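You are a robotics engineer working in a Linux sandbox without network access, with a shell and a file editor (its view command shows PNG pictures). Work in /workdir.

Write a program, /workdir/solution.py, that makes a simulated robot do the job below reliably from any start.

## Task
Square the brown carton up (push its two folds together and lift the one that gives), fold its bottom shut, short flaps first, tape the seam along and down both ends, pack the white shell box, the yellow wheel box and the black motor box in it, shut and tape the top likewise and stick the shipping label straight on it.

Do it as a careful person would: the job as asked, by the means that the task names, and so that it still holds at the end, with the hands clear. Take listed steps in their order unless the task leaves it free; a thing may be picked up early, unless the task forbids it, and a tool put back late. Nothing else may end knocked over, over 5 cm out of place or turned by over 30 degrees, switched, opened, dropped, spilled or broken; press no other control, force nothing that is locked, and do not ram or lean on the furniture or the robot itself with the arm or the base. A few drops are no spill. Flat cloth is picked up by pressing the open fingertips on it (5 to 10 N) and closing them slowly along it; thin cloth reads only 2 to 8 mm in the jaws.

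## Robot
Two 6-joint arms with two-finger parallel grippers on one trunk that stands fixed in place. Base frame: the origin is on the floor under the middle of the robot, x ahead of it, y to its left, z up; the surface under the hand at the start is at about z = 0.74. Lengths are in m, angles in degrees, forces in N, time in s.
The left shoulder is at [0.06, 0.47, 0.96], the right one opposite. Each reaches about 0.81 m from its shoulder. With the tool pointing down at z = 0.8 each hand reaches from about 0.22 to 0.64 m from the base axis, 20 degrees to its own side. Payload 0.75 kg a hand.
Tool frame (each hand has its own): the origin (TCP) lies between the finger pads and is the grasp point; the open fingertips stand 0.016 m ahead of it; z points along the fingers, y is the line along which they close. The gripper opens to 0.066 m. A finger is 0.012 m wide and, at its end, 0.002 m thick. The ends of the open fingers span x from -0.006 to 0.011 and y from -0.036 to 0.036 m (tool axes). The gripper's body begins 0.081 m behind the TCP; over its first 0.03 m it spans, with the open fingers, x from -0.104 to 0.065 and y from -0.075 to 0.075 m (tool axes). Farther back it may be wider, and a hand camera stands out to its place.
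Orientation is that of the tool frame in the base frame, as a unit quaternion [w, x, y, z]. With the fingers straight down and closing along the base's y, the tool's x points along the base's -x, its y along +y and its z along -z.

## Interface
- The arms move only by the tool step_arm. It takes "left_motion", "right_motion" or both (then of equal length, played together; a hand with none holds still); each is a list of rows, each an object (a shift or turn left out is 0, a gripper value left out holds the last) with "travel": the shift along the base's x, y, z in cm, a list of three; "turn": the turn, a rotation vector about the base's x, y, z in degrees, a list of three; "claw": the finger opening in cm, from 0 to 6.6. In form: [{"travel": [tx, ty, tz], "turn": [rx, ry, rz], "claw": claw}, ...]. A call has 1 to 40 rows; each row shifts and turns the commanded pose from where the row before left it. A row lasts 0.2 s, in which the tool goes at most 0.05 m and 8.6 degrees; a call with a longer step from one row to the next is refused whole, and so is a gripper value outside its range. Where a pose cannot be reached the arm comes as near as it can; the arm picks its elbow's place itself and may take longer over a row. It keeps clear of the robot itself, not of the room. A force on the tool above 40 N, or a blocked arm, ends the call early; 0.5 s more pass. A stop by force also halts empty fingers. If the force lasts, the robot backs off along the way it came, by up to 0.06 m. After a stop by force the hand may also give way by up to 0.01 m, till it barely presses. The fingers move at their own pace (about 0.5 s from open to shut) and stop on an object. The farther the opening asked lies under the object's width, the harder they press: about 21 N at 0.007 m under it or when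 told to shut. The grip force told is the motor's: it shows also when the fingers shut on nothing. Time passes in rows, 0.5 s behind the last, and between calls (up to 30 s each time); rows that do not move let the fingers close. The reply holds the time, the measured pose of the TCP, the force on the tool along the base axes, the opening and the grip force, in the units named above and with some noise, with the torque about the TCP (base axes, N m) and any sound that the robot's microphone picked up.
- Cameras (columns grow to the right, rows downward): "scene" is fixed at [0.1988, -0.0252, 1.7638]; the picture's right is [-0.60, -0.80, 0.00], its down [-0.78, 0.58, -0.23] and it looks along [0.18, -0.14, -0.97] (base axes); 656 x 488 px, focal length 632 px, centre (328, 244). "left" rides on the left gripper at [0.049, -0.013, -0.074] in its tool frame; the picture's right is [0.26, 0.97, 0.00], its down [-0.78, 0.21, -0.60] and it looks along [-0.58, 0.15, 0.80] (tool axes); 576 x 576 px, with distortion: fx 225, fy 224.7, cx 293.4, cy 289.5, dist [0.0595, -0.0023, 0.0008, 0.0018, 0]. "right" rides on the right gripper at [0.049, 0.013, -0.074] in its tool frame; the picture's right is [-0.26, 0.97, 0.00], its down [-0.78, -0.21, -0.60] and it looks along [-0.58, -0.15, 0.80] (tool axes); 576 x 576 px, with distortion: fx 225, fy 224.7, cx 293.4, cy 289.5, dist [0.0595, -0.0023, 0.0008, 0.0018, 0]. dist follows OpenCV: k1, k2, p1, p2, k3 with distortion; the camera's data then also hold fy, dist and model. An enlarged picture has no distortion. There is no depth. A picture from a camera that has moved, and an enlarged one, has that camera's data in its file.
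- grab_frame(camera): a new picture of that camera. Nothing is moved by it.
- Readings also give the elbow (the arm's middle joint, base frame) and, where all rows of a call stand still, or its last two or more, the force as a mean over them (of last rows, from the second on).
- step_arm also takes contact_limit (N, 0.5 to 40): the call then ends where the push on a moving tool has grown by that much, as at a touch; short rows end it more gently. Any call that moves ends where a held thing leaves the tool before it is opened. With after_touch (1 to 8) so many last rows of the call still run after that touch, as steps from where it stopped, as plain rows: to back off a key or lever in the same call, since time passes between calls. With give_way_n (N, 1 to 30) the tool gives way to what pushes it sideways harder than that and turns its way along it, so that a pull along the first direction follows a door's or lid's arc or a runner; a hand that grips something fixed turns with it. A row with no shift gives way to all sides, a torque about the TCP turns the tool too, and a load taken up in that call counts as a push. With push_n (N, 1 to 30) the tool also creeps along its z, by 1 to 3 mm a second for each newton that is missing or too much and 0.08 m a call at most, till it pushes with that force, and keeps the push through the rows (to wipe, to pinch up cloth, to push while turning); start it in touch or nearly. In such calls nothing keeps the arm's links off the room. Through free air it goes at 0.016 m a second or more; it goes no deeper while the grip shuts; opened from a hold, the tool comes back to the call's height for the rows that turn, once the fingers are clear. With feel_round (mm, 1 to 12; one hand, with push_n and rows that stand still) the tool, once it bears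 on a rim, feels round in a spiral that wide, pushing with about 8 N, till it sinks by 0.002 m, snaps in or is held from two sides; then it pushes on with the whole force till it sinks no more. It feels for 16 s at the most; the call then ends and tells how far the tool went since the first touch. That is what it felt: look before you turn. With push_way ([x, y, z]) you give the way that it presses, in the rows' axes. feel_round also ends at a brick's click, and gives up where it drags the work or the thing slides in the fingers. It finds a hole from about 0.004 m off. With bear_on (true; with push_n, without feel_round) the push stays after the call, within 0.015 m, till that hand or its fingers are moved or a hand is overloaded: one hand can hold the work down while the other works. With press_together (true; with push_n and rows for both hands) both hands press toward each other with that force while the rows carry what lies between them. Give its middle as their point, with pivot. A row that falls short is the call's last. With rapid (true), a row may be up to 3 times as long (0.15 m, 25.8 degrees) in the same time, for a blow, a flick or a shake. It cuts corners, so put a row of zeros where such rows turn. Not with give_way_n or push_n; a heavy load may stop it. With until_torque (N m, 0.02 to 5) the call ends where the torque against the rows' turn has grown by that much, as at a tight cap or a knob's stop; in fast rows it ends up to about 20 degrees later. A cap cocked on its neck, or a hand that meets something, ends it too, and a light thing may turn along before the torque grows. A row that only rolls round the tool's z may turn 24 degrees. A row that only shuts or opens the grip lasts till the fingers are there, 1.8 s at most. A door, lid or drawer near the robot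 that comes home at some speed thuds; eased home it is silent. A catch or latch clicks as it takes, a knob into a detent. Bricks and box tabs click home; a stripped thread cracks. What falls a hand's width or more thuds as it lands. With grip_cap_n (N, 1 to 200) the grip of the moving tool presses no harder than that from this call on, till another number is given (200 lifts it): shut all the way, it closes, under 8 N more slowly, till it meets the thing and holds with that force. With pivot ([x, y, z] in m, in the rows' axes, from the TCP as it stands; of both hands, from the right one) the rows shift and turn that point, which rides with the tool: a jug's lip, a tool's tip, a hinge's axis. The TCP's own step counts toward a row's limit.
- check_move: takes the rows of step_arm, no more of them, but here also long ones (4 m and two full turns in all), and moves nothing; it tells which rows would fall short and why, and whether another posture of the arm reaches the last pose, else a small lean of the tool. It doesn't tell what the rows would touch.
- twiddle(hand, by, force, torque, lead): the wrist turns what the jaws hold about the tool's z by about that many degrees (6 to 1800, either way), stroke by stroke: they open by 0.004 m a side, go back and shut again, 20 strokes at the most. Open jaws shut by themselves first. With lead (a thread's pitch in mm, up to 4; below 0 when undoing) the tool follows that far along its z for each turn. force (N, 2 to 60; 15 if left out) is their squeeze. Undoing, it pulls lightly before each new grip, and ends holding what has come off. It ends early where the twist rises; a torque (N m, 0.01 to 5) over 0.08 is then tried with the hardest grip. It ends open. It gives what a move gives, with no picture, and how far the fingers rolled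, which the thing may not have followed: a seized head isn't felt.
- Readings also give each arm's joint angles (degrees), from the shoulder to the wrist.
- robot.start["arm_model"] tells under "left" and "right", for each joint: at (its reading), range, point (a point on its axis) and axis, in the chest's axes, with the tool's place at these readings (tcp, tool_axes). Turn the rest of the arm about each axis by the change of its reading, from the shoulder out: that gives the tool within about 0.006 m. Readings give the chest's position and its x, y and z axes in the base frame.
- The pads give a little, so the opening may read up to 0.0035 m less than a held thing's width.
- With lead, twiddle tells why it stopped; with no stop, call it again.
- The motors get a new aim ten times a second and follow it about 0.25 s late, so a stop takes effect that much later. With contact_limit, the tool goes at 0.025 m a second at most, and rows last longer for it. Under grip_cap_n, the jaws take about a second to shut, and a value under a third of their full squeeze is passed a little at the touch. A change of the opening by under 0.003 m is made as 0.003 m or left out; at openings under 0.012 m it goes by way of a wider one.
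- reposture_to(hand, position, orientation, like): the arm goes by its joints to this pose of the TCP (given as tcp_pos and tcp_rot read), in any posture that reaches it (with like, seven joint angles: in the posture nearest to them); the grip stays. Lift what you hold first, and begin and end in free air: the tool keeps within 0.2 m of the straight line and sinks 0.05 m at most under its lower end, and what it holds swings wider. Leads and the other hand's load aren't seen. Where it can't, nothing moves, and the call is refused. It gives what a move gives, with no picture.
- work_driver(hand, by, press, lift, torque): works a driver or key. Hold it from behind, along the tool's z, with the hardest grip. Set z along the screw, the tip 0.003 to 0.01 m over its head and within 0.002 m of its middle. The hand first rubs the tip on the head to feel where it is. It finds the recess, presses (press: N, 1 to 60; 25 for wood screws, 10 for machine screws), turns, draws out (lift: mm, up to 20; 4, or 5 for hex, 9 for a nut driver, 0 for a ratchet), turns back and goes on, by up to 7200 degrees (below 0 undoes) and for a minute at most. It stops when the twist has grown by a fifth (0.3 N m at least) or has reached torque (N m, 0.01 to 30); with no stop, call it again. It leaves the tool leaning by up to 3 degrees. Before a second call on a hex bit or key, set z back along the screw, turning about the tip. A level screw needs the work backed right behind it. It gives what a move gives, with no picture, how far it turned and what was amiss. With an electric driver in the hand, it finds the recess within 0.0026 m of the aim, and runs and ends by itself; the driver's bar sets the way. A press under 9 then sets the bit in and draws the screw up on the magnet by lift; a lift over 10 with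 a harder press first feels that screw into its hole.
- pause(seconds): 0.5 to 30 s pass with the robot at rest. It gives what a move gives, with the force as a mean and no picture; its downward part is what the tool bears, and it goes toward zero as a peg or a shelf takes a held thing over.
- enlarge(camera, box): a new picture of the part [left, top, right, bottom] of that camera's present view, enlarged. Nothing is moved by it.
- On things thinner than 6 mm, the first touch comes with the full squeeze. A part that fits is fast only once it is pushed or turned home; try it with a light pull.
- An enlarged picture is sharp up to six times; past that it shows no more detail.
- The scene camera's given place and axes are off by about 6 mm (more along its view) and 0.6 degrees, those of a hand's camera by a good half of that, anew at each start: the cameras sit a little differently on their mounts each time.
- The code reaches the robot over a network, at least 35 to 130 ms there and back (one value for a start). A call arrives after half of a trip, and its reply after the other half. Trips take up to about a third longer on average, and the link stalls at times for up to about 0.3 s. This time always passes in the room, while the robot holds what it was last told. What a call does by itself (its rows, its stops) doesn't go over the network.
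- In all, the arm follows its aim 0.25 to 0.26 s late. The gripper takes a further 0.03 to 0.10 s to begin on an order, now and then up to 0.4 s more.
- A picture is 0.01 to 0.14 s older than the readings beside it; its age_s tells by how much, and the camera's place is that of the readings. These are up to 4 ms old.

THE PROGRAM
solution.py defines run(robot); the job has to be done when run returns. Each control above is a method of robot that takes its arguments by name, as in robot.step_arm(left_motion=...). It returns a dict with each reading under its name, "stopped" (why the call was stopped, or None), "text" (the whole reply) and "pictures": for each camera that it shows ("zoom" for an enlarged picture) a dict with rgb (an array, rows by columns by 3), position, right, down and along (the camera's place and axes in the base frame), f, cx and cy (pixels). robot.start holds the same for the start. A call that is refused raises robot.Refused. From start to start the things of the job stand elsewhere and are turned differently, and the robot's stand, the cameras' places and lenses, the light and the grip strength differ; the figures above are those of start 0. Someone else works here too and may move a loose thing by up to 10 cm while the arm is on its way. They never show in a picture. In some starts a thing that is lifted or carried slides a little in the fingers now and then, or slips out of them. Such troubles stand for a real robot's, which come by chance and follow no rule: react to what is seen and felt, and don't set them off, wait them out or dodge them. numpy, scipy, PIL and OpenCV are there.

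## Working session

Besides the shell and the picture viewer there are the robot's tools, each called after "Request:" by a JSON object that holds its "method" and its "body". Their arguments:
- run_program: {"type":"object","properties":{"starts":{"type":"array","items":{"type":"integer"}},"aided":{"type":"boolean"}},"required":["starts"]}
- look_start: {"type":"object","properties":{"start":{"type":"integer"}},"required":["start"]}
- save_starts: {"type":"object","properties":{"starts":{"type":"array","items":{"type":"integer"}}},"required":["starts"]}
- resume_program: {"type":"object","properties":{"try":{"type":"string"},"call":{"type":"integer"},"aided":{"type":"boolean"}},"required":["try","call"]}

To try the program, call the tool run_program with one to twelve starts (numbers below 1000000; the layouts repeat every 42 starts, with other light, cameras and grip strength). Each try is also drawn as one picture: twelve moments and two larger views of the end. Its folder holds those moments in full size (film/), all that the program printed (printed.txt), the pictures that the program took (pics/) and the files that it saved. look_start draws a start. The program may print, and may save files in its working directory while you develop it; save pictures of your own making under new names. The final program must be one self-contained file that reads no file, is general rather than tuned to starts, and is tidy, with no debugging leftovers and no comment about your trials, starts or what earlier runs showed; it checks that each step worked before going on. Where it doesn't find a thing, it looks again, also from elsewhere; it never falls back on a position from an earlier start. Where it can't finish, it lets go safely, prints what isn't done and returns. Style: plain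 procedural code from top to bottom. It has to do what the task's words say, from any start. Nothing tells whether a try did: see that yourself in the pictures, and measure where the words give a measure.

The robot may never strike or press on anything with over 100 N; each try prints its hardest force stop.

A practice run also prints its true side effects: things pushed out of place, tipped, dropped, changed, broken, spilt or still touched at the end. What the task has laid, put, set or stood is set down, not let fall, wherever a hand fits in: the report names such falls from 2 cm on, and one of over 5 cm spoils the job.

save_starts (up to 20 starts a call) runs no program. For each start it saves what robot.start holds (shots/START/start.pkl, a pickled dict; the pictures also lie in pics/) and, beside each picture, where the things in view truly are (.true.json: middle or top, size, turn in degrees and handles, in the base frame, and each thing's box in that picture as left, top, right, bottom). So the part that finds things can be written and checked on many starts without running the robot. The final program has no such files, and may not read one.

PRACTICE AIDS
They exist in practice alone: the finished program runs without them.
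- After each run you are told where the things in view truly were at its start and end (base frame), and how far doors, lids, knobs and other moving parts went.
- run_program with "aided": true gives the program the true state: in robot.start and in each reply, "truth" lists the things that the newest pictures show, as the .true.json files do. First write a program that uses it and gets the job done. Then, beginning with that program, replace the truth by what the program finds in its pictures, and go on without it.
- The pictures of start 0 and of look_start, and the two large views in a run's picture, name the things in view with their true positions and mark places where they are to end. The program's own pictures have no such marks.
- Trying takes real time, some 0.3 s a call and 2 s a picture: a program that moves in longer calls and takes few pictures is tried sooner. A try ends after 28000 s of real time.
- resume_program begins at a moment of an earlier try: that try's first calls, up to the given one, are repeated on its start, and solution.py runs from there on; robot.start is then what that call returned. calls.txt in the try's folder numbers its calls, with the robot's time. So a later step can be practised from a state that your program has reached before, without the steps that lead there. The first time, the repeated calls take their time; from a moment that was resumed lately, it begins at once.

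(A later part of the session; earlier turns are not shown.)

```bash
cd /workdir; ls; ls dev; head -c 5000 runs/056_start31/printed.txt; wc -l dev/*.py
```

```text
dev
dev_old1
pics
runs
shots
solution.py
start0
cal.py
calt.py
close.py
core.py
dbg.py
dry.py
geo.py
gundbg.py
ident.py
ik.py
kin.py
logs.py
mk.sh
out
sheet.py
t.py
tools.py
v.sh
x.py
restored 055 call 175
126,-50  roll [127   1 -55] est [126   1 -53] phi 42 pry -1.0 piv 46.1 F [13  9 -4] Ty -0.11 o=21.8 m=0.385,-0.108 -37
123,-50  roll [124   1 -54] est [122   1 -51] phi 42 pry -1.5 piv 46.2 F [ 5  2 -8] Ty -0.64 o=21.8 m=0.385,-0.108 -37
123,-50  roll [124   1 -54] est [118   1 -46] phi 42 pry -3.2 piv 46.1 F [ 9  3 -5] Ty -0.86 o=22.1 m=0.385,-0.108 -37
## MARK pressed call 176 t=250.2
  !! call 177 heard: rip
123,-30  roll [124   0 -39] est [117   0 -28] phi 41 pry -4.3 piv 46.0 F [ 5  1 -9] Ty -0.80 o=22.1 m=0.385,-0.108 -37
123,-12  roll [124   0 -18] est [117   1  -7] phi 40 pry -4.3 piv 45.9 F [ 4  0 -8] Ty -0.82 o=22.1 m=0.385,-0.108 -37
  !! call 179 heard: rip
123,0    roll [123   2  -1] est [117   1   8] phi 41 pry -3.5 piv 46.4 F [ 0 -2 -8] Ty -0.66 o=22.1 m=0.385,-0.108 -37
121,8    roll [124  -2  -7] est [116  -2   3] phi 33 pry -4.2 piv 46.3 F [14  8 -2] Ty -0.32 o=22.1 m=0.385,-0.108 -37
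117,12   roll [124  -4 -10] est [115  -4  -3] phi 22 pry -3.9 piv 46.1 F [ 9  8 -1] Ty -0.01 o=22.1 m=0.385,-0.108 -37
111,14   roll [129 -11 -14] est [122 -11 -11] phi 6 pry -3.1 piv 46.2 F [ 6  8 -1] Ty 0.18 o=22.1 m=0.385,-0.108 -37
80,14    roll [125 -18 -10] est [107 -18 -10] phi -19 pry -6.1 piv 45.9 F [10  8 -2] Ty -0.95 o=22.7 m=0.384,-0.107 -37
30,14    roll [107  -6  12] est [74 15  3] phi -24 pry -8.6 piv 37.3 F [4 7 5] Ty -0.98 o=23.7 m=0.360,-0.108 -46
## MARK top call 184 t=260.9
  !! call 187 heard: snap / stopped in row 1 (left hand): the held thing left the tool; the commanded pose is now the measured one
l on      l e=[0 0 0] F=[-3  3  2] r e=[0 0 0] F=[ 1  1 -1] | c=0.361,-0.127,0.866 y=-68 t=90 lw=87 lb=90 rb=90 fb=55 bb=90
-30,14   roll [-23 -97   9] est [-38 -69   6] phi -17 pry 0.1 piv 37.0 F [ 4 -5 -8] Ty 0.37 o=21.4 m=0.430,-0.103 -68
-80,14   roll [ -64 -124   10] est [-81 -95   6] phi -17 pry -0.3 piv 36.5 F [ 5 -5 -7] Ty 0.37 o=21.4 m=0.430,-0.103 -68
-110,14  roll [ -89 -138   10] est [-105 -110    6] phi -17 pry -0.1 piv 36.6 F [ 5 -4 -8] Ty 0.35 o=21.4 m=0.430,-0.103 -68
## MARK end call 190 t=269.8
-117,12  roll [ -85 -128   19] est [-100 -101   16] phi -32 pry 0.1 piv 36.9 F [ 7 -3 -7] Ty 0.42 o=21.4 m=0.430,-0.103 -68
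-121,8   roll [ -83 -125   29] est [-100  -97   26] phi -47 pry -0.5 piv 36.6 F [ 8 -2 -6] Ty 0.40 o=21.4 m=0.430,-0.103 -68
-123,2   roll [ -92 -125   31] est [-106  -97   30] phi -61 pry 0.0 piv 36.7 F [ 8 -1 -5] Ty 0.43 o=21.4 m=0.430,-0.103 -68
-123,-25 roll [ -93 -128    4] est [-107  -99    2] phi -69 pry -0.0 piv 36.9 F [ 8 -1 -4] Ty 0.36 o=21.4 m=0.430,-0.103 -68
-123,-50 roll [ -94 -127  -21] est [-108  -98  -22] phi -69 pry 0.3 piv 36.9 F [ 0  0 -3] Ty 0.26 o=21.4 m=0.430,-0.103 -68
## MARK down call 195 t=277.3
-123,-50 roll [ -91 -126  -29] est [-105  -97  -30] phi -57 pry 0.3 piv 36.6 F [-9  3 -5] Ty 0.22 o=21.4 m=0.430,-0.103 -68
-123,-50 roll [ -87 -121  -30] est [-101  -92  -31] phi -47 pry 0.5 piv 36.7 F [-9  3 -4] Ty 0.20 o=21.4 m=0.430,-0.103 -68
-123,-50 roll [ -85 -118  -30] est [-100  -92  -32] phi -41 pry 0.1 piv 37.2 F [-8  3 -4] Ty 0.19 o=21.4 m=0.430,-0.103 -68
-123,-50 roll [ -82 -118  -31] est [-98 -91 -33] phi -34 pry 0.2 piv 37.1 F [-8  4 -3] Ty 0.18 o=21.4 m=0.430,-0.103 -68
-123,-50 roll [ -79 -119  -33] est [-96 -91 -34] phi -27 pry 0.2 piv 36.6 F [-7  4 -2] Ty 0.16 o=21.4 m=0.430,-0.103 -68
## MARK tipped call 202 t=283.5
## END call 203
  114 dev/cal.py
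   22 dev/calt.py
   33 dev/close.py
  294 dev/core.py
  168 dev/dbg.py
   34 dev/dry.py
   56 dev/geo.py
   28 dev/gundbg.py
   23 dev/ident.py
    9 dev/ik.py
   52 dev/kin.py
   21 dev/logs.py
   15 dev/sheet.py
    8 dev/t.py
   30 dev/tools.py
   24 dev/x.py
  931 total
```

```bash
cd /workdir; cat dev/core.py dev/kin.py
```

```text
import math
import numpy as np
import cv2
from scipy.spatial.transform import Rotation

HANDS = ("left", "right")
UP = np.array([0.0, 0.0, 1.0])
S = {}  # the robot, its last readings and the poses that it was last told


def unit(v):
    v = np.asarray(v, float)
    return v / np.linalg.norm(v)


def rot(axis, degrees):
    return Rotation.from_rotvec(unit(axis) * math.radians(degrees)).as_matrix()


def rotvec(R):
    return np.degrees(Rotation.from_matrix(R).as_rotvec())


def from_rotvec(v):
    return Rotation.from_rotvec(np.radians(v)).as_matrix()


def tool_axes(z, y):
    """Tool orientation with the fingers along z, closing along y as nearly as may be."""
    z = unit(z)
    y = unit(np.asarray(y, float) - z * np.dot(y, z))
    return np.column_stack([np.cross(y, z), y, z])


def heading(degrees):
    return np.array([math.cos(math.radians(degrees)), math.sin(math.radians(degrees)), 0.0])


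def bearing(v):
    return math.degrees(math.atan2(v[1], v[0]))


def slant(toward, tilt, roll=0.0):
    """Tool orientation that points down, tilted toward a bearing; unrolled, the fingers close level."""
    return rot(UP, toward) @ rot([0, 1, 0], 180 - tilt) @ rot(UP, roll)


DOWN = tool_axes([0, 0, -1], [0, 1, 0])


def note(reply):
    if "left_tcp_pos" in reply:
        S["last"] = reply
    if "truth" in reply:
        S["truth"] = reply["truth"]
    return reply


def read_pose(hand):
    w, x, y, z = S["last"][hand + "_tcp_rot"]
    return np.array(S["last"][hand + "_tcp_pos"]), Rotation.from_quat([x, y, z, w]).as_matrix()


def pose(hand):
    """The true pose of a tool: the reading, corrected for the errors of the joints' zeros."""
    (p, R), (q, Q) = arm_pose(hand, joints(hand)), arm_pose(hand, joints(hand) + S["errors"][hand][6:])
    position, axes = read_pose(hand)
    return q + Q @ R.T @ (position - p), Q @ R.T @ axes


def force(hand):
    return np.array(S["last"][hand + "_ft_force"])


def opening(hand):
    return S["last"][hand + "_opening"]


def joints(hand):
    return np.delete(S["last"][hand + "_joint angles"], 2)


def begin(robot):
    S.clear()
    S["robot"] = robot
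    note(robot.start)
    S["errors"] = {"left": np.zeros(12), "right": np.zeros(12), "scene": np.zeros(6)}
    S["aim"] = {h: pose(h) for h in HANDS}
    S["told"] = {h: read_pose(h) for h in HANDS}
    S["rub"] = {h: np.zeros(6) for h in HANDS}
    S["trim"] = {h: np.zeros(3) for h in HANDS}
    S["bent"] = {h: None for h in HANDS}


def between(start, end, share):
    return start[0] + (end[0] - start[0]) * share, from_rotvec(rotvec(end[1] @ start[1].T) * share) @ start[1]


def flipped(hand):
    """Whether the wrist is bent upward."""
    return joints(hand)[4] < 0


def command_for(hand, p, R, flip=None):
    """The pose to ask for, so that the arm gets to the wanted one in spite of its friction and sag."""
    p = p + S["trim"][hand]
    q = solve_arm(hand, p, R, flipped(hand) if flip is None else flip)
    if q is None:
        return p, R
    if S["bent"][hand] is not None:
        step = (q - S["bent"][hand] + 180) % 360 - 180
        S["rub"][hand] = np.clip(S["rub"][hand] + step / 0.1, -1, 1)
    S["bent"][hand] = q
    upper, fore = math.cos(math.radians(90 - UPPER_BEND - q[1])), math.cos(math.radians(90 - q[1] - q[2]))
    ahead = R[:, 2] @ heading(q[0] if hand == "right" else -q[0])
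    sag = np.array([0, 1.2 * upper + 0.85 * fore + 0.2 * ahead, 0.35 * fore, 0, 0.1 * ahead, 0])
    return arm_pose(hand, q - S["errors"][hand][6:] + FRICTION * S["rub"][hand] - sag)


def follow(ways, speed=0.16, spin=36.0, claw=None, **options):
    """Leads the hands through lists of poses (with an opening, if it is to change); tells why it ended early."""
    hands = list(ways)
    told = {h: [S["told"][h]] for h in hands}
    widths = {h: {0: claw[h]} if h in (claw or {}) else {} for h in hands}
    at = {h: S["aim"][h] for h in hands}
    for places in zip(*ways.values()):
        ends = {h: (np.asarray(place[0], float), place[1]) for h, place in zip(hands, places)}
        widths = {h: {**widths[h], len(told[h]) - 1: place[2]} if len(place) > 2 else widths[h]
                  for h, place in zip(hands, places)}
        n = max(steps(at[h], ends[h], 0.2 * speed, 0.2 * spin) for h in hands)
        for i in range(1, n + 1):
            goal = {h: command_for(h, *between(at[h], ends[h], i / n)) for h in hands}
            parts = max(steps(told[h][-1], goal[h], 0.049, 8.5) for h in hands)
            for h in hands:
                told[h] += [between(told[h][-1], goal[h], j / parts) for j in range(1, parts + 1)]
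        at = ends
    rows = {h: [{"travel": [float(v) for v in (q - p) * 100], "turn": [float(v) for v in rotvec(Q @ R.T)]}
                for (p, R), (q, Q) in zip(told[h], told[h][1:])] for h in hands}
    for h in hands:
        for k, width in widths[h].items():
            rows[h][k]["claw"] = float(width) * 100
    for first in range(0, len(rows[hands[0]]), 40):
        reply = note(S["robot"].step_arm(**{h + "_motion": rows[h][first:first + 40] for h in hands}, **options))
        if reply["stopped"] or "out of reach" in reply["text"]:
            for h in HANDS if reply["stopped"] else hands:
                S["aim"][h], S["told"][h] = pose(h), read_pose(h)
                S["trim"][h] = np.zeros(3)
            return reply["stopped"] or "out of reach"
    for h in hands:
        S["aim"][h], S["told"][h] = at[h], told[h][-1]
    return None


def steps(start, end, length, angle):
    return max(1, math.ceil(np.linalg.norm(end[0] - start[0]) / length - 1e-6),
               math.ceil(np.linalg.norm(rotvec(end[1] @ start[1].T)) / angle - 1e-6))


def go(hand, p=None, R=None, claw=None, **options):
    p = S["aim"][hand][0] if p is None else p
    R = S["aim"][hand][1] if R is None else R
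    return follow({hand: [(p, R)]}, claw=None if claw is None else {hand: claw}, **options)


def shift(hand, by, **options):
    return go(hand, S["aim"][hand][0] + np.asarray(by, float), **options)


def grip(hand, width, **options):
    note(S["robot"].step_arm(**{hand + "_motion": [{"claw": width * 100}, {}, {}]}, **options))
    return opening(hand)


def raw_view(camera, box=None):
    """A new picture, or an enlarged part of one, with the camera's place as it is told."""
    if box is None:
        pic = note(S["robot"].grab_frame(camera=camera))["pictures"][camera]
    else:
        pic = note(S["robot"].enlarge(camera=camera, box=[int(v) for v in box]))["pictures"]["zoom"]
    pic = {key: np.array(value) if isinstance(value, list) else value for key, value in pic.items()}
    return {"camera": camera, "pic": pic, "joints": None if camera == "scene" else joints(camera)}


def corrected(view):
    position, turn = camera_error(view, S["errors"])
    return {**view["pic"], "position": position, **{k: turn @ view["pic"][k] for k in ("right", "down", "along")}}


def picture(camera, box=None):
    return corrected(raw_view(camera, box))


def project(pic, points):
    d = np.asarray(points, float) - pic["position"]
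    depth = np.maximum(d @ pic["along"], 1e-3)
    x, y = d @ pic["right"] / depth, d @ pic["down"] / depth
    if "dist" in pic:
        k1, k2, p1, p2, k3 = pic["dist"]
        r2 = np.minimum(x * x + y * y, 8.0)
        s = 1 + r2 * (k1 + r2 * (k2 + r2 * k3))
        x, y = (x * s + 2 * p1 * x * y + p2 * (r2 + 2 * x * x), y * s + p1 * (r2 + 2 * y * y) + 2 * p2 * x * y)
    return np.stack([pic["cx"] + pic["f"] * x, pic["cy"] + pic.get("fy", pic["f"]) * y], -1)


def rays(pic, pixels):
    pixels = np.asarray(pixels, float)
    u = (pixels[..., 0] - pic["cx"]) / pic["f"]
    v = (pixels[..., 1] - pic["cy"]) / pic.get("fy", pic["f"])
    x, y = u, v
    if "dist" in pic:
        k1, k2, p1, p2, k3 = pic["dist"]
        for _ in range(12):
            r2 = x * x + y * y
            s = 1 + r2 * (k1 + r2 * (k2 + r2 * k3))
            x, y = ((u - 2 * p1 * x * y - p2 * (r2 + 2 * x * x)) / s, (v - p1 * (r2 + 2 * y * y) - 2 * p2 * x * y) / s)
    return x[..., None] * pic["right"] + y[..., None] * pic["down"] + pic["along"]


def on_level(pic, pixels, z):
    d = rays(pic, pixels)
    return pic["position"] + d * ((z - pic["position"][2]) / d[..., 2])[..., None]


def miss(hand):
    """How far the hand stands from where it is wanted."""
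    return pose(hand)[0] - S["aim"][hand][0]


def settle(*hands, tolerance=0.0015, tries=2):
    """In free air: trims the commands till the hands really stand where they are wanted."""
    for _ in range(tries):
        off = [h for h in hands if np.linalg.norm(miss(h)) > tolerance]
        for h in off:
            S["trim"][h] = np.clip(S["trim"][h] - 0.9 * miss(h), -0.025, 0.025)
        if not off or follow({h: [S["aim"][h]] for h in off}):
            return


def reach(hand, p, R=None, **options):
    stopped = go(hand, p, R, **options)
    if not stopped:
        settle(hand)
    return stopped


def claws(**widths):
    rows = {h + "_motion": [{"claw": w * 100}, {}, {}] for h, w in widths.items()}
    note(S["robot"].step_arm(**rows))


def swing_way(hand, start, end, parts=8):
    """A straight way between two poses on which the wrist turns the way round that its joints allow."""
    q0, q1 = solve_arm(hand, *start, flipped(hand)), solve_arm(hand, *end, flipped(hand))
    if q0 is None or q1 is None:
        return [between(start, end, (i + 1) / parts) for i in range(parts)]
    shares = np.arange(1, parts + 1) / parts
    return [(start[0] + (end[0] - start[0]) * s, arm_pose(hand, q0 + (q1 - q0) * s)[1]) for s in shares]


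def swing(goals, **options):
    """Takes the hands through free air to these poses."""
    claw = {h: goal[2] for h, goal in goals.items() if len(goal) > 2}
    stopped = follow({h: swing_way(h, S["aim"][h], goal[:2]) for h, goal in goals.items()}, claw=claw, **options)
    if not stopped:
        settle(*goals)
    return stopped


def lead(ways, gain=0.8, **options):
    """Like follow, against a load: after each pose the commands are trimmed by what the hands fell short."""
    for places in zip(*ways.values()):
        stopped = follow({h: [place] for h, place in zip(ways, places)}, **options)
        if stopped:
            return stopped
        for h in ways:
            S["trim"][h] = np.clip(S["trim"][h] - gain * miss(h), -0.035, 0.035)
    return None


def untrim(*hands):
    for h in hands:
        S["trim"][h] = np.zeros(3)


def reposture(hand, p, R, flip=False):
    """Moves an arm by its joints, also to the other side of the wrist's dead centre."""
    untrim(hand)
    told = command_for(hand, np.asarray(p, float), R, flip)
    x, y, z, w = Rotation.from_matrix(told[1]).as_quat()
    like = np.insert(solve_arm(hand, *told, flip), 2, 0.0)
    reply = note(S["robot"].reposture_to(hand=hand, position=[float(v) for v in told[0]],
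                                         orientation=[float(v) for v in (w, x, y, z)], like=[float(v) for v in like]))
    S["aim"][hand], S["told"][hand] = (np.asarray(p, float), R), told
    return reply["stopped"]


SHOULDER = {"left": np.array([0.06, 0.47, 0.96]), "right": np.array([0.06, -0.47, 0.96])}
UPPER_ARM, UPPER_BEND, FOREARM, HAND_LENGTH = 0.3059, 11.15, 0.3, 0.1997
FRICTION = np.array([0.18, 0.8, 0.45, 0.21, 0.28, 0.2])  # degrees by which each joint trails its command
YIELD = np.array([0.25, 0.22, 0.3, 1.3, 0.55, 5.5])  # degrees by which each joint gives per N m
RANGES = np.array([[-175, 175], [-104, 70], [2, 178], [-175, 175], [-105, 126], [-175, 175]], float)


def solve_arm(hand, p, R, flip=False):
    """The six joint angles for a tool pose, or None where the wrist is out of reach."""
    side = 1 if hand == "right" else -1
    d = np.asarray(p) - HAND_LENGTH * R[:, 2] - SHOULDER[hand]
    span = np.linalg.norm(d)
    if not 0.05 < span < UPPER_ARM + FOREARM - 1e-4:
        return None
    pan = math.degrees(math.atan2(d[1], d[0]))
    rise = math.degrees(math.asin(d[2] / span))
    upper = rise + math.degrees(math.acos((UPPER_ARM ** 2 + span ** 2 - FOREARM ** 2) / (2 * UPPER_ARM * span)))
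    fore = rise - math.degrees(math.acos((FOREARM ** 2 + span ** 2 - UPPER_ARM ** 2) / (2 * FOREARM * span)))
    lean = 90 - UPPER_BEND - upper
    M = (rot(UP, pan) @ rot([0, 1, 0], -fore)).T @ R
    bend = math.degrees(math.acos(np.clip(M[0, 2], -1, 1)))
    roll = math.degrees(math.atan2(M[1, 2], -M[2, 2]))
    if flip:
        bend, roll = -bend, roll - math.copysign(180, roll)
    N = (rot([1, 0, 0], roll) @ rot([0, 1, 0], bend)).T @ M
    twist = math.degrees(math.atan2(N[2, 1], N[1, 1]))
    return np.array([side * pan, lean, 90 - fore - lean, side * roll, bend, side * twist])


def arm_pose(hand, q):
    side = 1 if hand == "right" else -1
    pan = side * q[0]
    upper, fore = math.radians(90 - UPPER_BEND - q[1]), math.radians(90 - q[1] - q[2])
    out = UPPER_ARM * math.cos(upper) + FOREARM * math.cos(fore)
    up = UPPER_ARM * math.sin(upper) + FOREARM * math.sin(fore)
    R = (rot(UP, pan) @ rot([0, 1, 0], -math.degrees(fore)) @ rot([1, 0, 0], side * q[3]) @ rot([0, 1, 0], q[4])
         @ rot([1, 0, 0], side * q[5]) @ rot([0, 1, 0], 90))
    return SHOULDER[hand] + out * heading(pan) + up * UP + HAND_LENGTH * R[:, 2], R


def exerting(hand, p, R, *loads):
    """The pose to aim at, so that the soft arm stands at this one while it exerts forces at points (tool axes)."""
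    q = solve_arm(hand, p, R, flipped(hand))
    if q is None:
        return p, R
    torques = np.zeros(6)
    for joint, step in enumerate(np.eye(6) * 0.01):
        moved, turned = arm_pose(hand, q + step)
        torques[joint] = sum(push @ (moved - p + (turned - R) @ point) for push, point in loads) / math.radians(0.01)
    return arm_pose(hand, q + YIELD * torques)
```

```bash
cd /workdir; cat dev/dbg.py dev/gundbg.py dev/x.py dev/close.py dev/cal.py; cat dev/mk.sh dev/v.sh
```

```text
np.set_printoptions(precision=3, suppress=True, linewidth=200)
CAM_IN_TOOL = {"left": (np.array([0.049, -0.013, -0.074]), np.array([[0.26, 0.97, 0], [-0.78, 0.21, -0.6], [-0.58, 0.15, 0.8]])),
               "right": (np.array([0.049, 0.013, -0.074]), np.array([[-0.26, 0.97, 0], [-0.78, -0.21, -0.6], [-0.58, -0.15, 0.8]]))}


def dbg_cam(camera):
    if camera == "scene":
        if "scene_cam" not in S:
            pics = S["robot"].start.get("pictures", {})
            S["scene_cam"] = pics["scene"] if "scene" in pics else picture("scene")
        return S["scene_cam"], (656, 488)
    p, R = pose(camera)
    c, A = CAM_IN_TOOL[camera]
    return dict(position=p + R @ c, right=R @ A[0], down=R @ A[1], along=R @ A[2], f=225., cx=293., cy=289., dist=[.0595, -.0023, 0, 0, 0]), (576, 576)


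def zoom_at(camera, point, size):
    pic, (w, h) = dbg_cam(camera)
    c = project(pic, point)
    half = size / 2 * pic["f"] / np.dot(np.asarray(point) - pic["position"], pic["along"])
    hx, hy = min(half * w / h, w / 2), min(half, h / 2)
    c = np.clip(c, [hx, hy], [w - hx, h - hy])
    box = [int(c[0] - hx), int(c[1] - hy), int(c[0] + hx), int(c[1] + hy)]
    return note(S["robot"].enlarge(camera=camera, box=box))["pictures"]["zoom"]


SHIFT=np.array([-0.005,0,0])
def T(name):
    for t in S.get("truth", []):
        if t["name"] == name:
            t=dict(t)
            for k in ("centre","handles","pivot"):
                if k in t: t[k]=np.array(t[k])+SHIFT
            S.setdefault("seen", {})[name] = t
            return t
    return S.get("seen", {}).get(name)


def show(tag="", hands=HANDS):
    out = "%-14s t=%.1f" % (tag, S["last"]["t"])
    for h in hands:
        p, R = pose(h)
        a, A = S["aim"][h]
        out += " | %s p=%s e=%s r=%s F=%s o=%.4f" % (h[0], p, np.round((p - a) * 1000).astype(int), np.round(rotvec(R @ A.T), 1), np.round(force(h), 1), opening(h))
    print(out, S["last"]["stopped"] or "")


def carton_state(tag=""):
    out = []
    for t in S.get("truth", []):
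        n = t["name"]
        if n == "brown carton":
            out.insert(0, "c=%s yaw=%s tilt=%s" % (t["centre"], t["yaw"], t["tilt"]))
        elif n.startswith("brown carton") and "now" in t:
            w = n.split()[2:]
            out.append("%s=%.1f" % ("".join(x[0] for x in w[:2]) if w[1] != "wall" else w[0][0] + "W", t["now"]))
    print("   ", tag, " ".join(out[:1] + sorted(out[1:])))


def sd(x): return math.sin(math.radians(x))
def cd(x): return math.cos(math.radians(x))
def P(name): return np.array(T("brown carton " + name)["centre"])
def A_(name):
    t = T("brown carton " + name)
    return t["now"] if t else None


import pickle, glob, copy, os, sys
LOG = []


class Counted:
    def __init__(self, robot):
        self._r = robot
        self.start = robot.start
        self.Refused = robot.Refused
        self.n = 0

    def snap(self):
        if "last" in S and "aim" in S:
            keep = {k: v for k, v in S.items() if k not in ("robot", "last", "truth", "scene_cam")}
            LOG.append((self.n, S["last"]["t"], np.r_[S["last"]["left_tcp_pos"], S["last"]["right_tcp_pos"]], pickle.dumps(keep)))

    def __getattr__(self, name):
        f = getattr(self._r, name)
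        def call(**kw):
            self.snap()
            r = f(**kw)
            self.n += 1
            text = r.get("text", "") if isinstance(r, dict) else str(r)
            open("texts.txt", "a").write("--- %d %s\n%s\n" % (self.n, name, text))
            if name not in ("grab_frame", "enlarge", "check_move"):
                odd = [l for l in text.splitlines() if not l.startswith(("t:", "left_", "right_", "chest", "truth", "stops so", "left joints", "right joints"))]
                if odd:
                    print("  !! call", self.n, " / ".join(odd)[:220])
            return r
        return call


def mark(name):
    print("## MARK", name, "call", S["robot"].n, "t=%.1f" % S["last"]["t"])


def run(robot):
    r = Counted(robot)
    begin(r)
    t = robot.start["t"]
    if t > 0.5:
        here = np.r_[robot.start["left_tcp_pos"], robot.start["right_tcp_pos"]]
        best = None
        for f in glob.glob("/workdir/runs/*/aims.pkl"):
            for n, tt, pp, keep in pickle.load(open(f, "rb")):
                d = abs(tt - t) + 100 * np.linalg.norm(pp - here)
                if best is None or d < best[0] - 1e-9 or (d < best[0] + 1e-9 and f == best[3]):
                    best = (d, n, keep, f)
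        if best and best[0] < 1.0:
            old = pickle.loads(best[2])
            if "told" not in old:
                old["told"] = old.pop("aim")
            S.update(old)
            if "errors" not in old:
                S["errors"]=pickle.load(open("/workdir/dev/out/cal31.pkl","rb"))[1]
                for h in HANDS:
                    q=solve_arm(h,*S["aim"][h],flipped(h)); S["aim"][h]=arm_pose(h,q+S["errors"][h][6:])
                    if S["bent"][h] is not None: S["bent"][h]=S["bent"][h]+S["errors"][h][6:]
            r.n = globals().get("RESUME", best[1])
            print("restored", best[3][14:17], "call", best[1])
        else:
            print("no saved aim")
    try:
        body()
    finally:
        r.snap()
        pickle.dump(LOG, open("aims.pkl", "wb"))
        print("## END call", r.n)


def tube():
    """Standing carton from the truth: middle of the footprint, long-wall direction a, b, wall angle."""
    c = T("brown carton")
    a = rot(UP, c["yaw"])[:, 0]
    b = np.cross(UP, a)
    th = 90.0
    for t in S["truth"]:
        if t["name"].endswith(" wall") and "now" in t:
            th = 180 - t["now"] if "back" in t["name"] else t["now"]
    m = np.array(c["centre"]) + 0.0018 * b + 0.0715 * (a * cd(th) + b * sd(th))
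    m[2] = 0.0
    return m, a, b, th


def st(t,hands=HANDS):
    print("%-9s"%t," ".join("%s e=%s F=%s"%(h[0],(miss(h)*1000).round().astype(int),force(h).round().astype(int)) for h in hands),end="")
    c=T("brown carton")
    if c is None: print(); return
    out=["c=%.3f,%.3f,%.3f y=%.0f t=%.0f"%(*c["centre"],c["yaw"],c["tilt"])]
    for n in FLAPS_SHOWN:
        f=T("brown carton "+n)
        if f and "now" in f and any(t["name"]==f["name"] for t in S["truth"]): out.append("%s=%.0f"%("".join(w[0] for w in n.split()[:2]),f["now"]))
    print(" |"," ".join(out))
FLAPS_SHOWN=["left wall","left bottom flap","right bottom flap","front bottom flap","back bottom flap"]

def see(name):
    for cam in ("scene","right","left",None):
        if any(t["name"]==name for t in S.get("truth",[])): return True
        if cam: raw_view(cam)
    return False
def gun_lying():
    t=T("red tape gun")
    if t is None: return np.array([0.298,-0.428,0.769])+SHIFT,heading(7)
    return np.array(t["handles"][0]),heading(t["yaw"])
def gun_truth():
    """roller centre and axes u, v, w from the truth (assumes v along the closing direction)"""
    t=T("red tape gun"); p,R=pose("right")
    c=np.array(t["centre"]); h=np.array(t["handles"][0])
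    d=unit(c-h); w=unit(np.cross(d,-R[:,1]))
    u=rot(w,-10.7)@d; v=np.cross(w,u)
    return h+0.2354*u-0.033*v, np.column_stack([u,v,w])
def gun_fix():
    r,G=gun_truth(); p,R=pose("right"); S["gun"]=(R.T@(r-p),R.T@G,R.T@(T("red tape gun")["handles"][0]+0.115*G[:,0]+0.015*G[:,1]-p))
def gs(tag):
    if not see("red tape gun"): print(tag,"gun not seen"); return
    t=T("red tape gun"); p,R=pose("right"); r,G=gun_truth(); u=R.T@G[:,0]
    print("%-9s"%tag,"roller",r,"h@tool",(R.T@(np.array(t["handles"][0])-p)*1000).round().astype(int),"pry %.1f piv %.1f"%(math.degrees(math.asin(u[1])),math.degrees(math.asin(u[2]))),
      "e",(miss("right")*1000).round().astype(int),"F",force("right").round().astype(int),"o=%.4f"%opening("right"),"%.0f"%S["last"]["right_gripper_force"],joints("right").round().astype(int))
def gunpose(rim,X,x,h,phi,push=(0,0),y=0.0):
    Y=np.cross(UP,X); u=-(sd(phi)*X+cd(phi)*UP); r,G,com=S["gun"]
    R=np.column_stack([u,np.cross(-Y,u),-Y])@G.T
    return exerting("right",rim+x*X+h*UP+y*Y-R@r,R,(4.5*UP,com),(push[0]*X+push[1]*UP,r))
def gl(tag):
    if not see("red tape gun"): print(tag,"gun not seen"); return
    t=T("red tape gun"); p,R=pose("right"); r,G=gun_truth(); u=R.T@G[:,0]
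    m,X,Y,th=tube(); L=np.column_stack([X,Y,UP]); d=(r-m-S.get("rimz",0.917)*UP)@L; est=(p+R@S["gun"][0]-m-S.get("rimz",0.917)*UP)@L
    print("%-8s"%tag,"roll",(d*1000).round().astype(int),"est",(est*1000).round().astype(int),"phi %.0f"%math.degrees(math.atan2(-G[:,0]@X,-G[:,0]@UP)),"pry %.1f piv %.1f"%(math.degrees(math.asin(u[1])),math.degrees(math.asin(u[2]))),
      "F",(force("right")@L).round().astype(int),"Ty %.2f"%(Y@S["last"]["right_torque"]),"o=%.1f"%(1000*opening("right")),"m=%.3f,%.3f %.0f"%(m[0],m[1],bearing(X)))
RESUME=172
def body():
    picture("scene")
    m,X,Y,th=tube(); rim=m+0.917*UP; brg=bearing(X)
    def roll(x,h,phi,a,F,tag=""):
        go("right",*gunpose(rim,X,x,h,phi,(-F*sd(a),-F*cd(a))),speed=0.06); gl(tag or "%.0f,%.0f"%(1000*x,1000*h))
    roll(0.126,-0.05,42,90,0)
    for F in (3,6): roll(0.123,-0.05,42,90,F)
    mark("pressed")
    for h in (-0.03,-0.012,0.0): roll(0.123,h,42,90,6)
    for a,phi,F in ((60,35,7),(30,25,8),(0,10,10)): roll(0.111+0.012*sd(a),0.002+0.012*cd(a),phi,a,F)
    for x in (0.08,0.03): roll(x,0.014,-10,0,12)
    mark("top")
    RL=slant(brg-50,42); S["trim"]["left"]=np.zeros(3)
    follow({"left":[lifted(S["aim"]["left"],0.025*UP)]})
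    tip=rim+0.0*X+0.055*Y+0.003*UP-0.016*RL[:,2]
    follow({"left":[(tip+0.025*UP,RL,0.004),(tip,RL)]}); S["trim"]["left"]=-0.04*UP; follow({"left":[(tip,RL)]}); st("l on")
    for x in (-0.03,-0.08,-0.11): roll(x,0.014,-15,0,12)
    mark("end")
    for a,phi,F in ((-30,-30,9),(-60,-45,7),(-90,-60,6)): roll(-0.111+0.012*sd(a),0.002+0.012*cd(a),phi,a,F)
    for h in (-0.025,-0.05): roll(-0.123,h,-68,-90,6)
    mark("down"); zoom_at("scene",rim-0.02*X,0.3)
    for phi in (-55,-45,-38,-30,-22): roll(-0.123,-0.05,phi,-90,5)
    mark("tipped"); zoom_at("scene",rim-0.02*X,0.3)


def fingertip(tip, R, side, width):
    """The tool pose that puts the tip of the finger on the given side at a point."""
    outward = R[:, 1] * np.sign(R[:, 1] @ side)
    return np.asarray(tip) - 0.016 * R[:, 2] - (width / 2 + 0.001) * outward, R, width


def leaning(out, tilt, camera):
    """Fingers one behind the other along out, the hand leaning outward, its camera on the given side."""
    z = -out * math.sin(math.radians(tilt)) - UP * math.cos(math.radians(tilt))
    R = tool_axes(z, out)
    return R if R[:, 0] @ camera > 0 else tool_axes(z, -out)


def flap_way(hinge, out, R, width, angles, radius=0.054, lead=0.008):
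    """Poses in which the outer finger's pad folds a flap in by these angles."""
    way = []
    for angle in angles:
        s, c = math.sin(math.radians(angle)), math.cos(math.radians(angle))
        depth = lead * np.clip(angle / 25, 0, 1) - 0.002
        way.append(fingertip(hinge + radius * (UP * c - out * s) - depth * (UP * s + out * c), R, out, width))
    return way


def lifted(place, by):
    return (place[0] + by, *place[1:])


def straddle(rim, along, side, reach, inset, roll, width, height, tilt=48):
    """Left hand from the near end: one fingertip on the short flap, the other outside the long flap on that side."""
    R = slant(bearing(along), tilt, roll * np.sign(np.cross(UP, along) @ side))
    return fingertip(rim + (reach - 0.108) * along + (0.072 - inset) * side + height * UP, R, -UP, width)


def finger_outlines(hand):
    """Corner points of both fingers, as they stand now."""
    p, R = pose(hand)
    outlines = []
    for side in (1, -1):
        corners = [[x * half, side * (opening(hand) / 2 + out), 0.018 - back] for x in (1, -1)
                   for back, half, outs in ((0, 0.009, (-0.002, 0.004)), (0.06, 0.029, (-0.002, 0.026)),
                                            (0.085, 0.029, (-0.002, 0.026))) for out in outs]
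        outlines.append(p + np.array(corners) @ R.T)
    return outlines


def free_of(pic, outlines):
    """Mask of the pixels that none of these convex bodies hides."""
    mask = np.full(pic["rgb"].shape[:2], 255, np.uint8)
    for corners in outlines:
        shares = np.linspace(0, 1, 9)[:, None, None, None]
        points = (corners[:, None] * shares + corners[None] * (1 - shares)).reshape(-1, 3)
        offset = points - pic["position"]
        points = points[offset @ pic["along"] > 0.3 * np.linalg.norm(offset, axis=1)]
        if len(points) > 2:
            cv2.fillConvexPoly(mask, cv2.convexHull(np.round(project(pic, points)).astype(np.int32)), 0)
    return mask


def landmarks(pic, mask):
    """Unit rays to the picture's corner-like spots, and their descriptions."""
    height, width = mask.shape
    axes = np.array([pic["right"], pic["down"], pic["along"]])
    border = rays(pic, [[0, pic["cy"]], [width, pic["cy"]], [pic["cx"], 0], [pic["cx"], height]]) @ axes.T
    border = 1.08 * border[:, :2] / (np.linalg.norm(border, axis=1) + 1)[:, None]
    step = 1 / (3.2 * pic["f"])

    def directions(u, v):
        return np.stack([2 * u, 2 * v, 1 - u * u - v * v], -1) / (1 + u * u + v * v)[..., None] @ axes

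    grid = np.meshgrid(np.arange(border[0, 0], border[1, 0], step), np.arange(border[2, 1], border[3, 1], step))
    source = (project(pic, pic["position"] + directions(*grid)) - 0.5).astype(np.float32)
    grey = cv2.remap(cv2.cvtColor(pic["rgb"], cv2.COLOR_RGB2GRAY), source, None, cv2.INTER_CUBIC,
                     borderMode=cv2.BORDER_REPLICATE)
    allowed = cv2.erode(cv2.remap(mask, source, None, cv2.INTER_NEAREST), np.ones((11, 11), np.uint8))
    spots, descriptions = cv2.SIFT_create(1500, contrastThreshold=0.015, enable_precise_upscale=True) \
        .detectAndCompute(grey, allowed)
    if len(spots) < 2:
        return np.zeros((0, 3)), np.zeros((0, 128), np.float32)
    at = np.array([spot.pt for spot in spots]) * step + [border[0, 0], border[2, 1]]
    return directions(at[:, 0], at[:, 1]), np.sqrt(descriptions / descriptions.sum(1, keepdims=True))


def ray_gap(a, b, base):
    """The angle by which two rays, from places that lie base apart, miss each other."""
    across = np.sum(np.cross(base, a) ** 2 + np.cross(base, b) ** 2, axis=-1)
    return np.degrees(np.sum(np.cross(a, b) * base, axis=-1) / np.sqrt(across + 1e-12))


def pair_up(views):
    """Landmarks that two views share: the views' numbers and both rays."""
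    pairs = []
    for i, one in enumerate(views):
        for j, two in enumerate(views[:i]):
            base = two["pic"]["position"] - one["pic"]["position"]
            if np.linalg.norm(base) < 0.03 or min(len(one["rays"]), len(two["rays"])) < 2:
                continue
            distance = np.sqrt(np.maximum(2 - 2 * one["looks"] @ two["looks"].T, 0))
            best = distance.argmin(1)
            nearest = np.partition(distance, 1, axis=1)
            a, b = one["rays"], two["rays"][best]
            keep = (nearest[:, 0] < 0.8 * nearest[:, 1]) & (distance.argmin(0)[best] == np.arange(len(best)))
            keep &= (np.abs(ray_gap(a, b, base)) < 10) & ((a - b) @ unit(base) > -0.15)
            pairs += [(i, j, *both) for both in zip(a[keep], b[keep])]
    return [np.array(column) for column in zip(*pairs)]


def camera_error(view, errors):
    """The true place of a view's camera, and the turn from its told axes to the true ones."""
    position, mount = view["pic"]["position"], errors[view["camera"]]
    if view["camera"] == "scene":
        return position + mount[:3], from_rotvec(mount[3:6])
    (p, R), (q, Q) = arm_pose(view["camera"], view["joints"]), arm_pose(view["camera"], view["joints"] + mount[6:])
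    return q + Q @ (R.T @ (position - p) + mount[:3]), Q @ from_rotvec(mount[3:6]) @ R.T


def fit_errors(views):
    """How far the joints' zeros and the cameras' mounts are off, from landmarks seen in several views."""
    first, second, a, b = pair_up(views)
    mount, arm = [0.002] * 3 + [0.25] * 3, [2.0, 1.5, 1.5, 3.0, 3.0, 3.0]
    spread = np.array((mount + arm) * 2 + [0.006] * 3 + [0.5] * 3 + ([0.0005] * 3 + [0.08] * 3) * len(views))

    def errors(x):
        return dict(zip(HANDS + ("scene",), np.split((x * spread)[:30], [12, 24])))

    def cameras(x):
        found = [camera_error(view, errors(x)) for view in views]
        own = (x * spread)[30:].reshape(-1, 6)
        return np.array([c[0] for c in found]) + own[:, :3], from_rotvec(own[:, 3:]) @ np.array([c[1] for c in found])

    def gaps(x):
        places, turns = cameras(x)
        return ray_gap(np.einsum("nij,nj->ni", turns[first], a), np.einsum("nij,nj->ni", turns[second], b),
                       places[second] - places[first])

    x = np.zeros(len(spread))
    for tolerance in (4, 3, 2, 1.4, 1, 0.7, 0.5, 0.35, 0.25, 0.18, 0.15, 0.15, 0.15):
        free = 30 if tolerance > 0.3 else len(x)
        gap = gaps(x)
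        slopes = np.column_stack([(gaps(x + 1e-3 * e) - gap) / 1e-3 for e in np.eye(len(x))[:free]])
        weight = 1 / (1 + (gap / tolerance) ** 2) ** 2 / tolerance ** 2
        firmness = slopes.T @ (slopes * weight[:, None]) + np.eye(free)
        x[:free] -= np.linalg.solve(firmness, slopes.T @ (weight * gap) + x[:free])
    doubt = dict(zip(HANDS + ("scene",), np.split(np.sqrt(np.diag(np.linalg.inv(firmness)))[:30] * spread[:30], [12, 24])))

    return errors(x), doubt
#!/bin/bash
# usage: mk.sh parts...   -> solution.py
cd /workdir; out=solution.py; : > $out
for p in "$@"; do cat dev/$p.py >> $out; echo >> $out; done
python3 -c "import ast;ast.parse(open('/workdir/solution.py').read())"
#!/bin/bash
# v.sh RUN cols scale  sel...   sel: -N = Nth picture from the end of pics/, fNN = film frame
cd /workdir; d=$(ls -d runs/$1_*); cols=$2; sc=$3; shift 3; fs=()
for s in "$@"; do
 if [[ $s == f* ]]; then fs+=($(ls $d/film/${s:1}_*.png)); elif [[ $s == -* ]]; then fs+=($(ls $d/pics/*.png | sort -V | tail -n ${s:1} | head -1)); else fs+=($(ls $d/pics/$s*.png)); fi
done
python3 dev/sheet.py dev/out/a.png $cols $sc "${fs[@]}"
```

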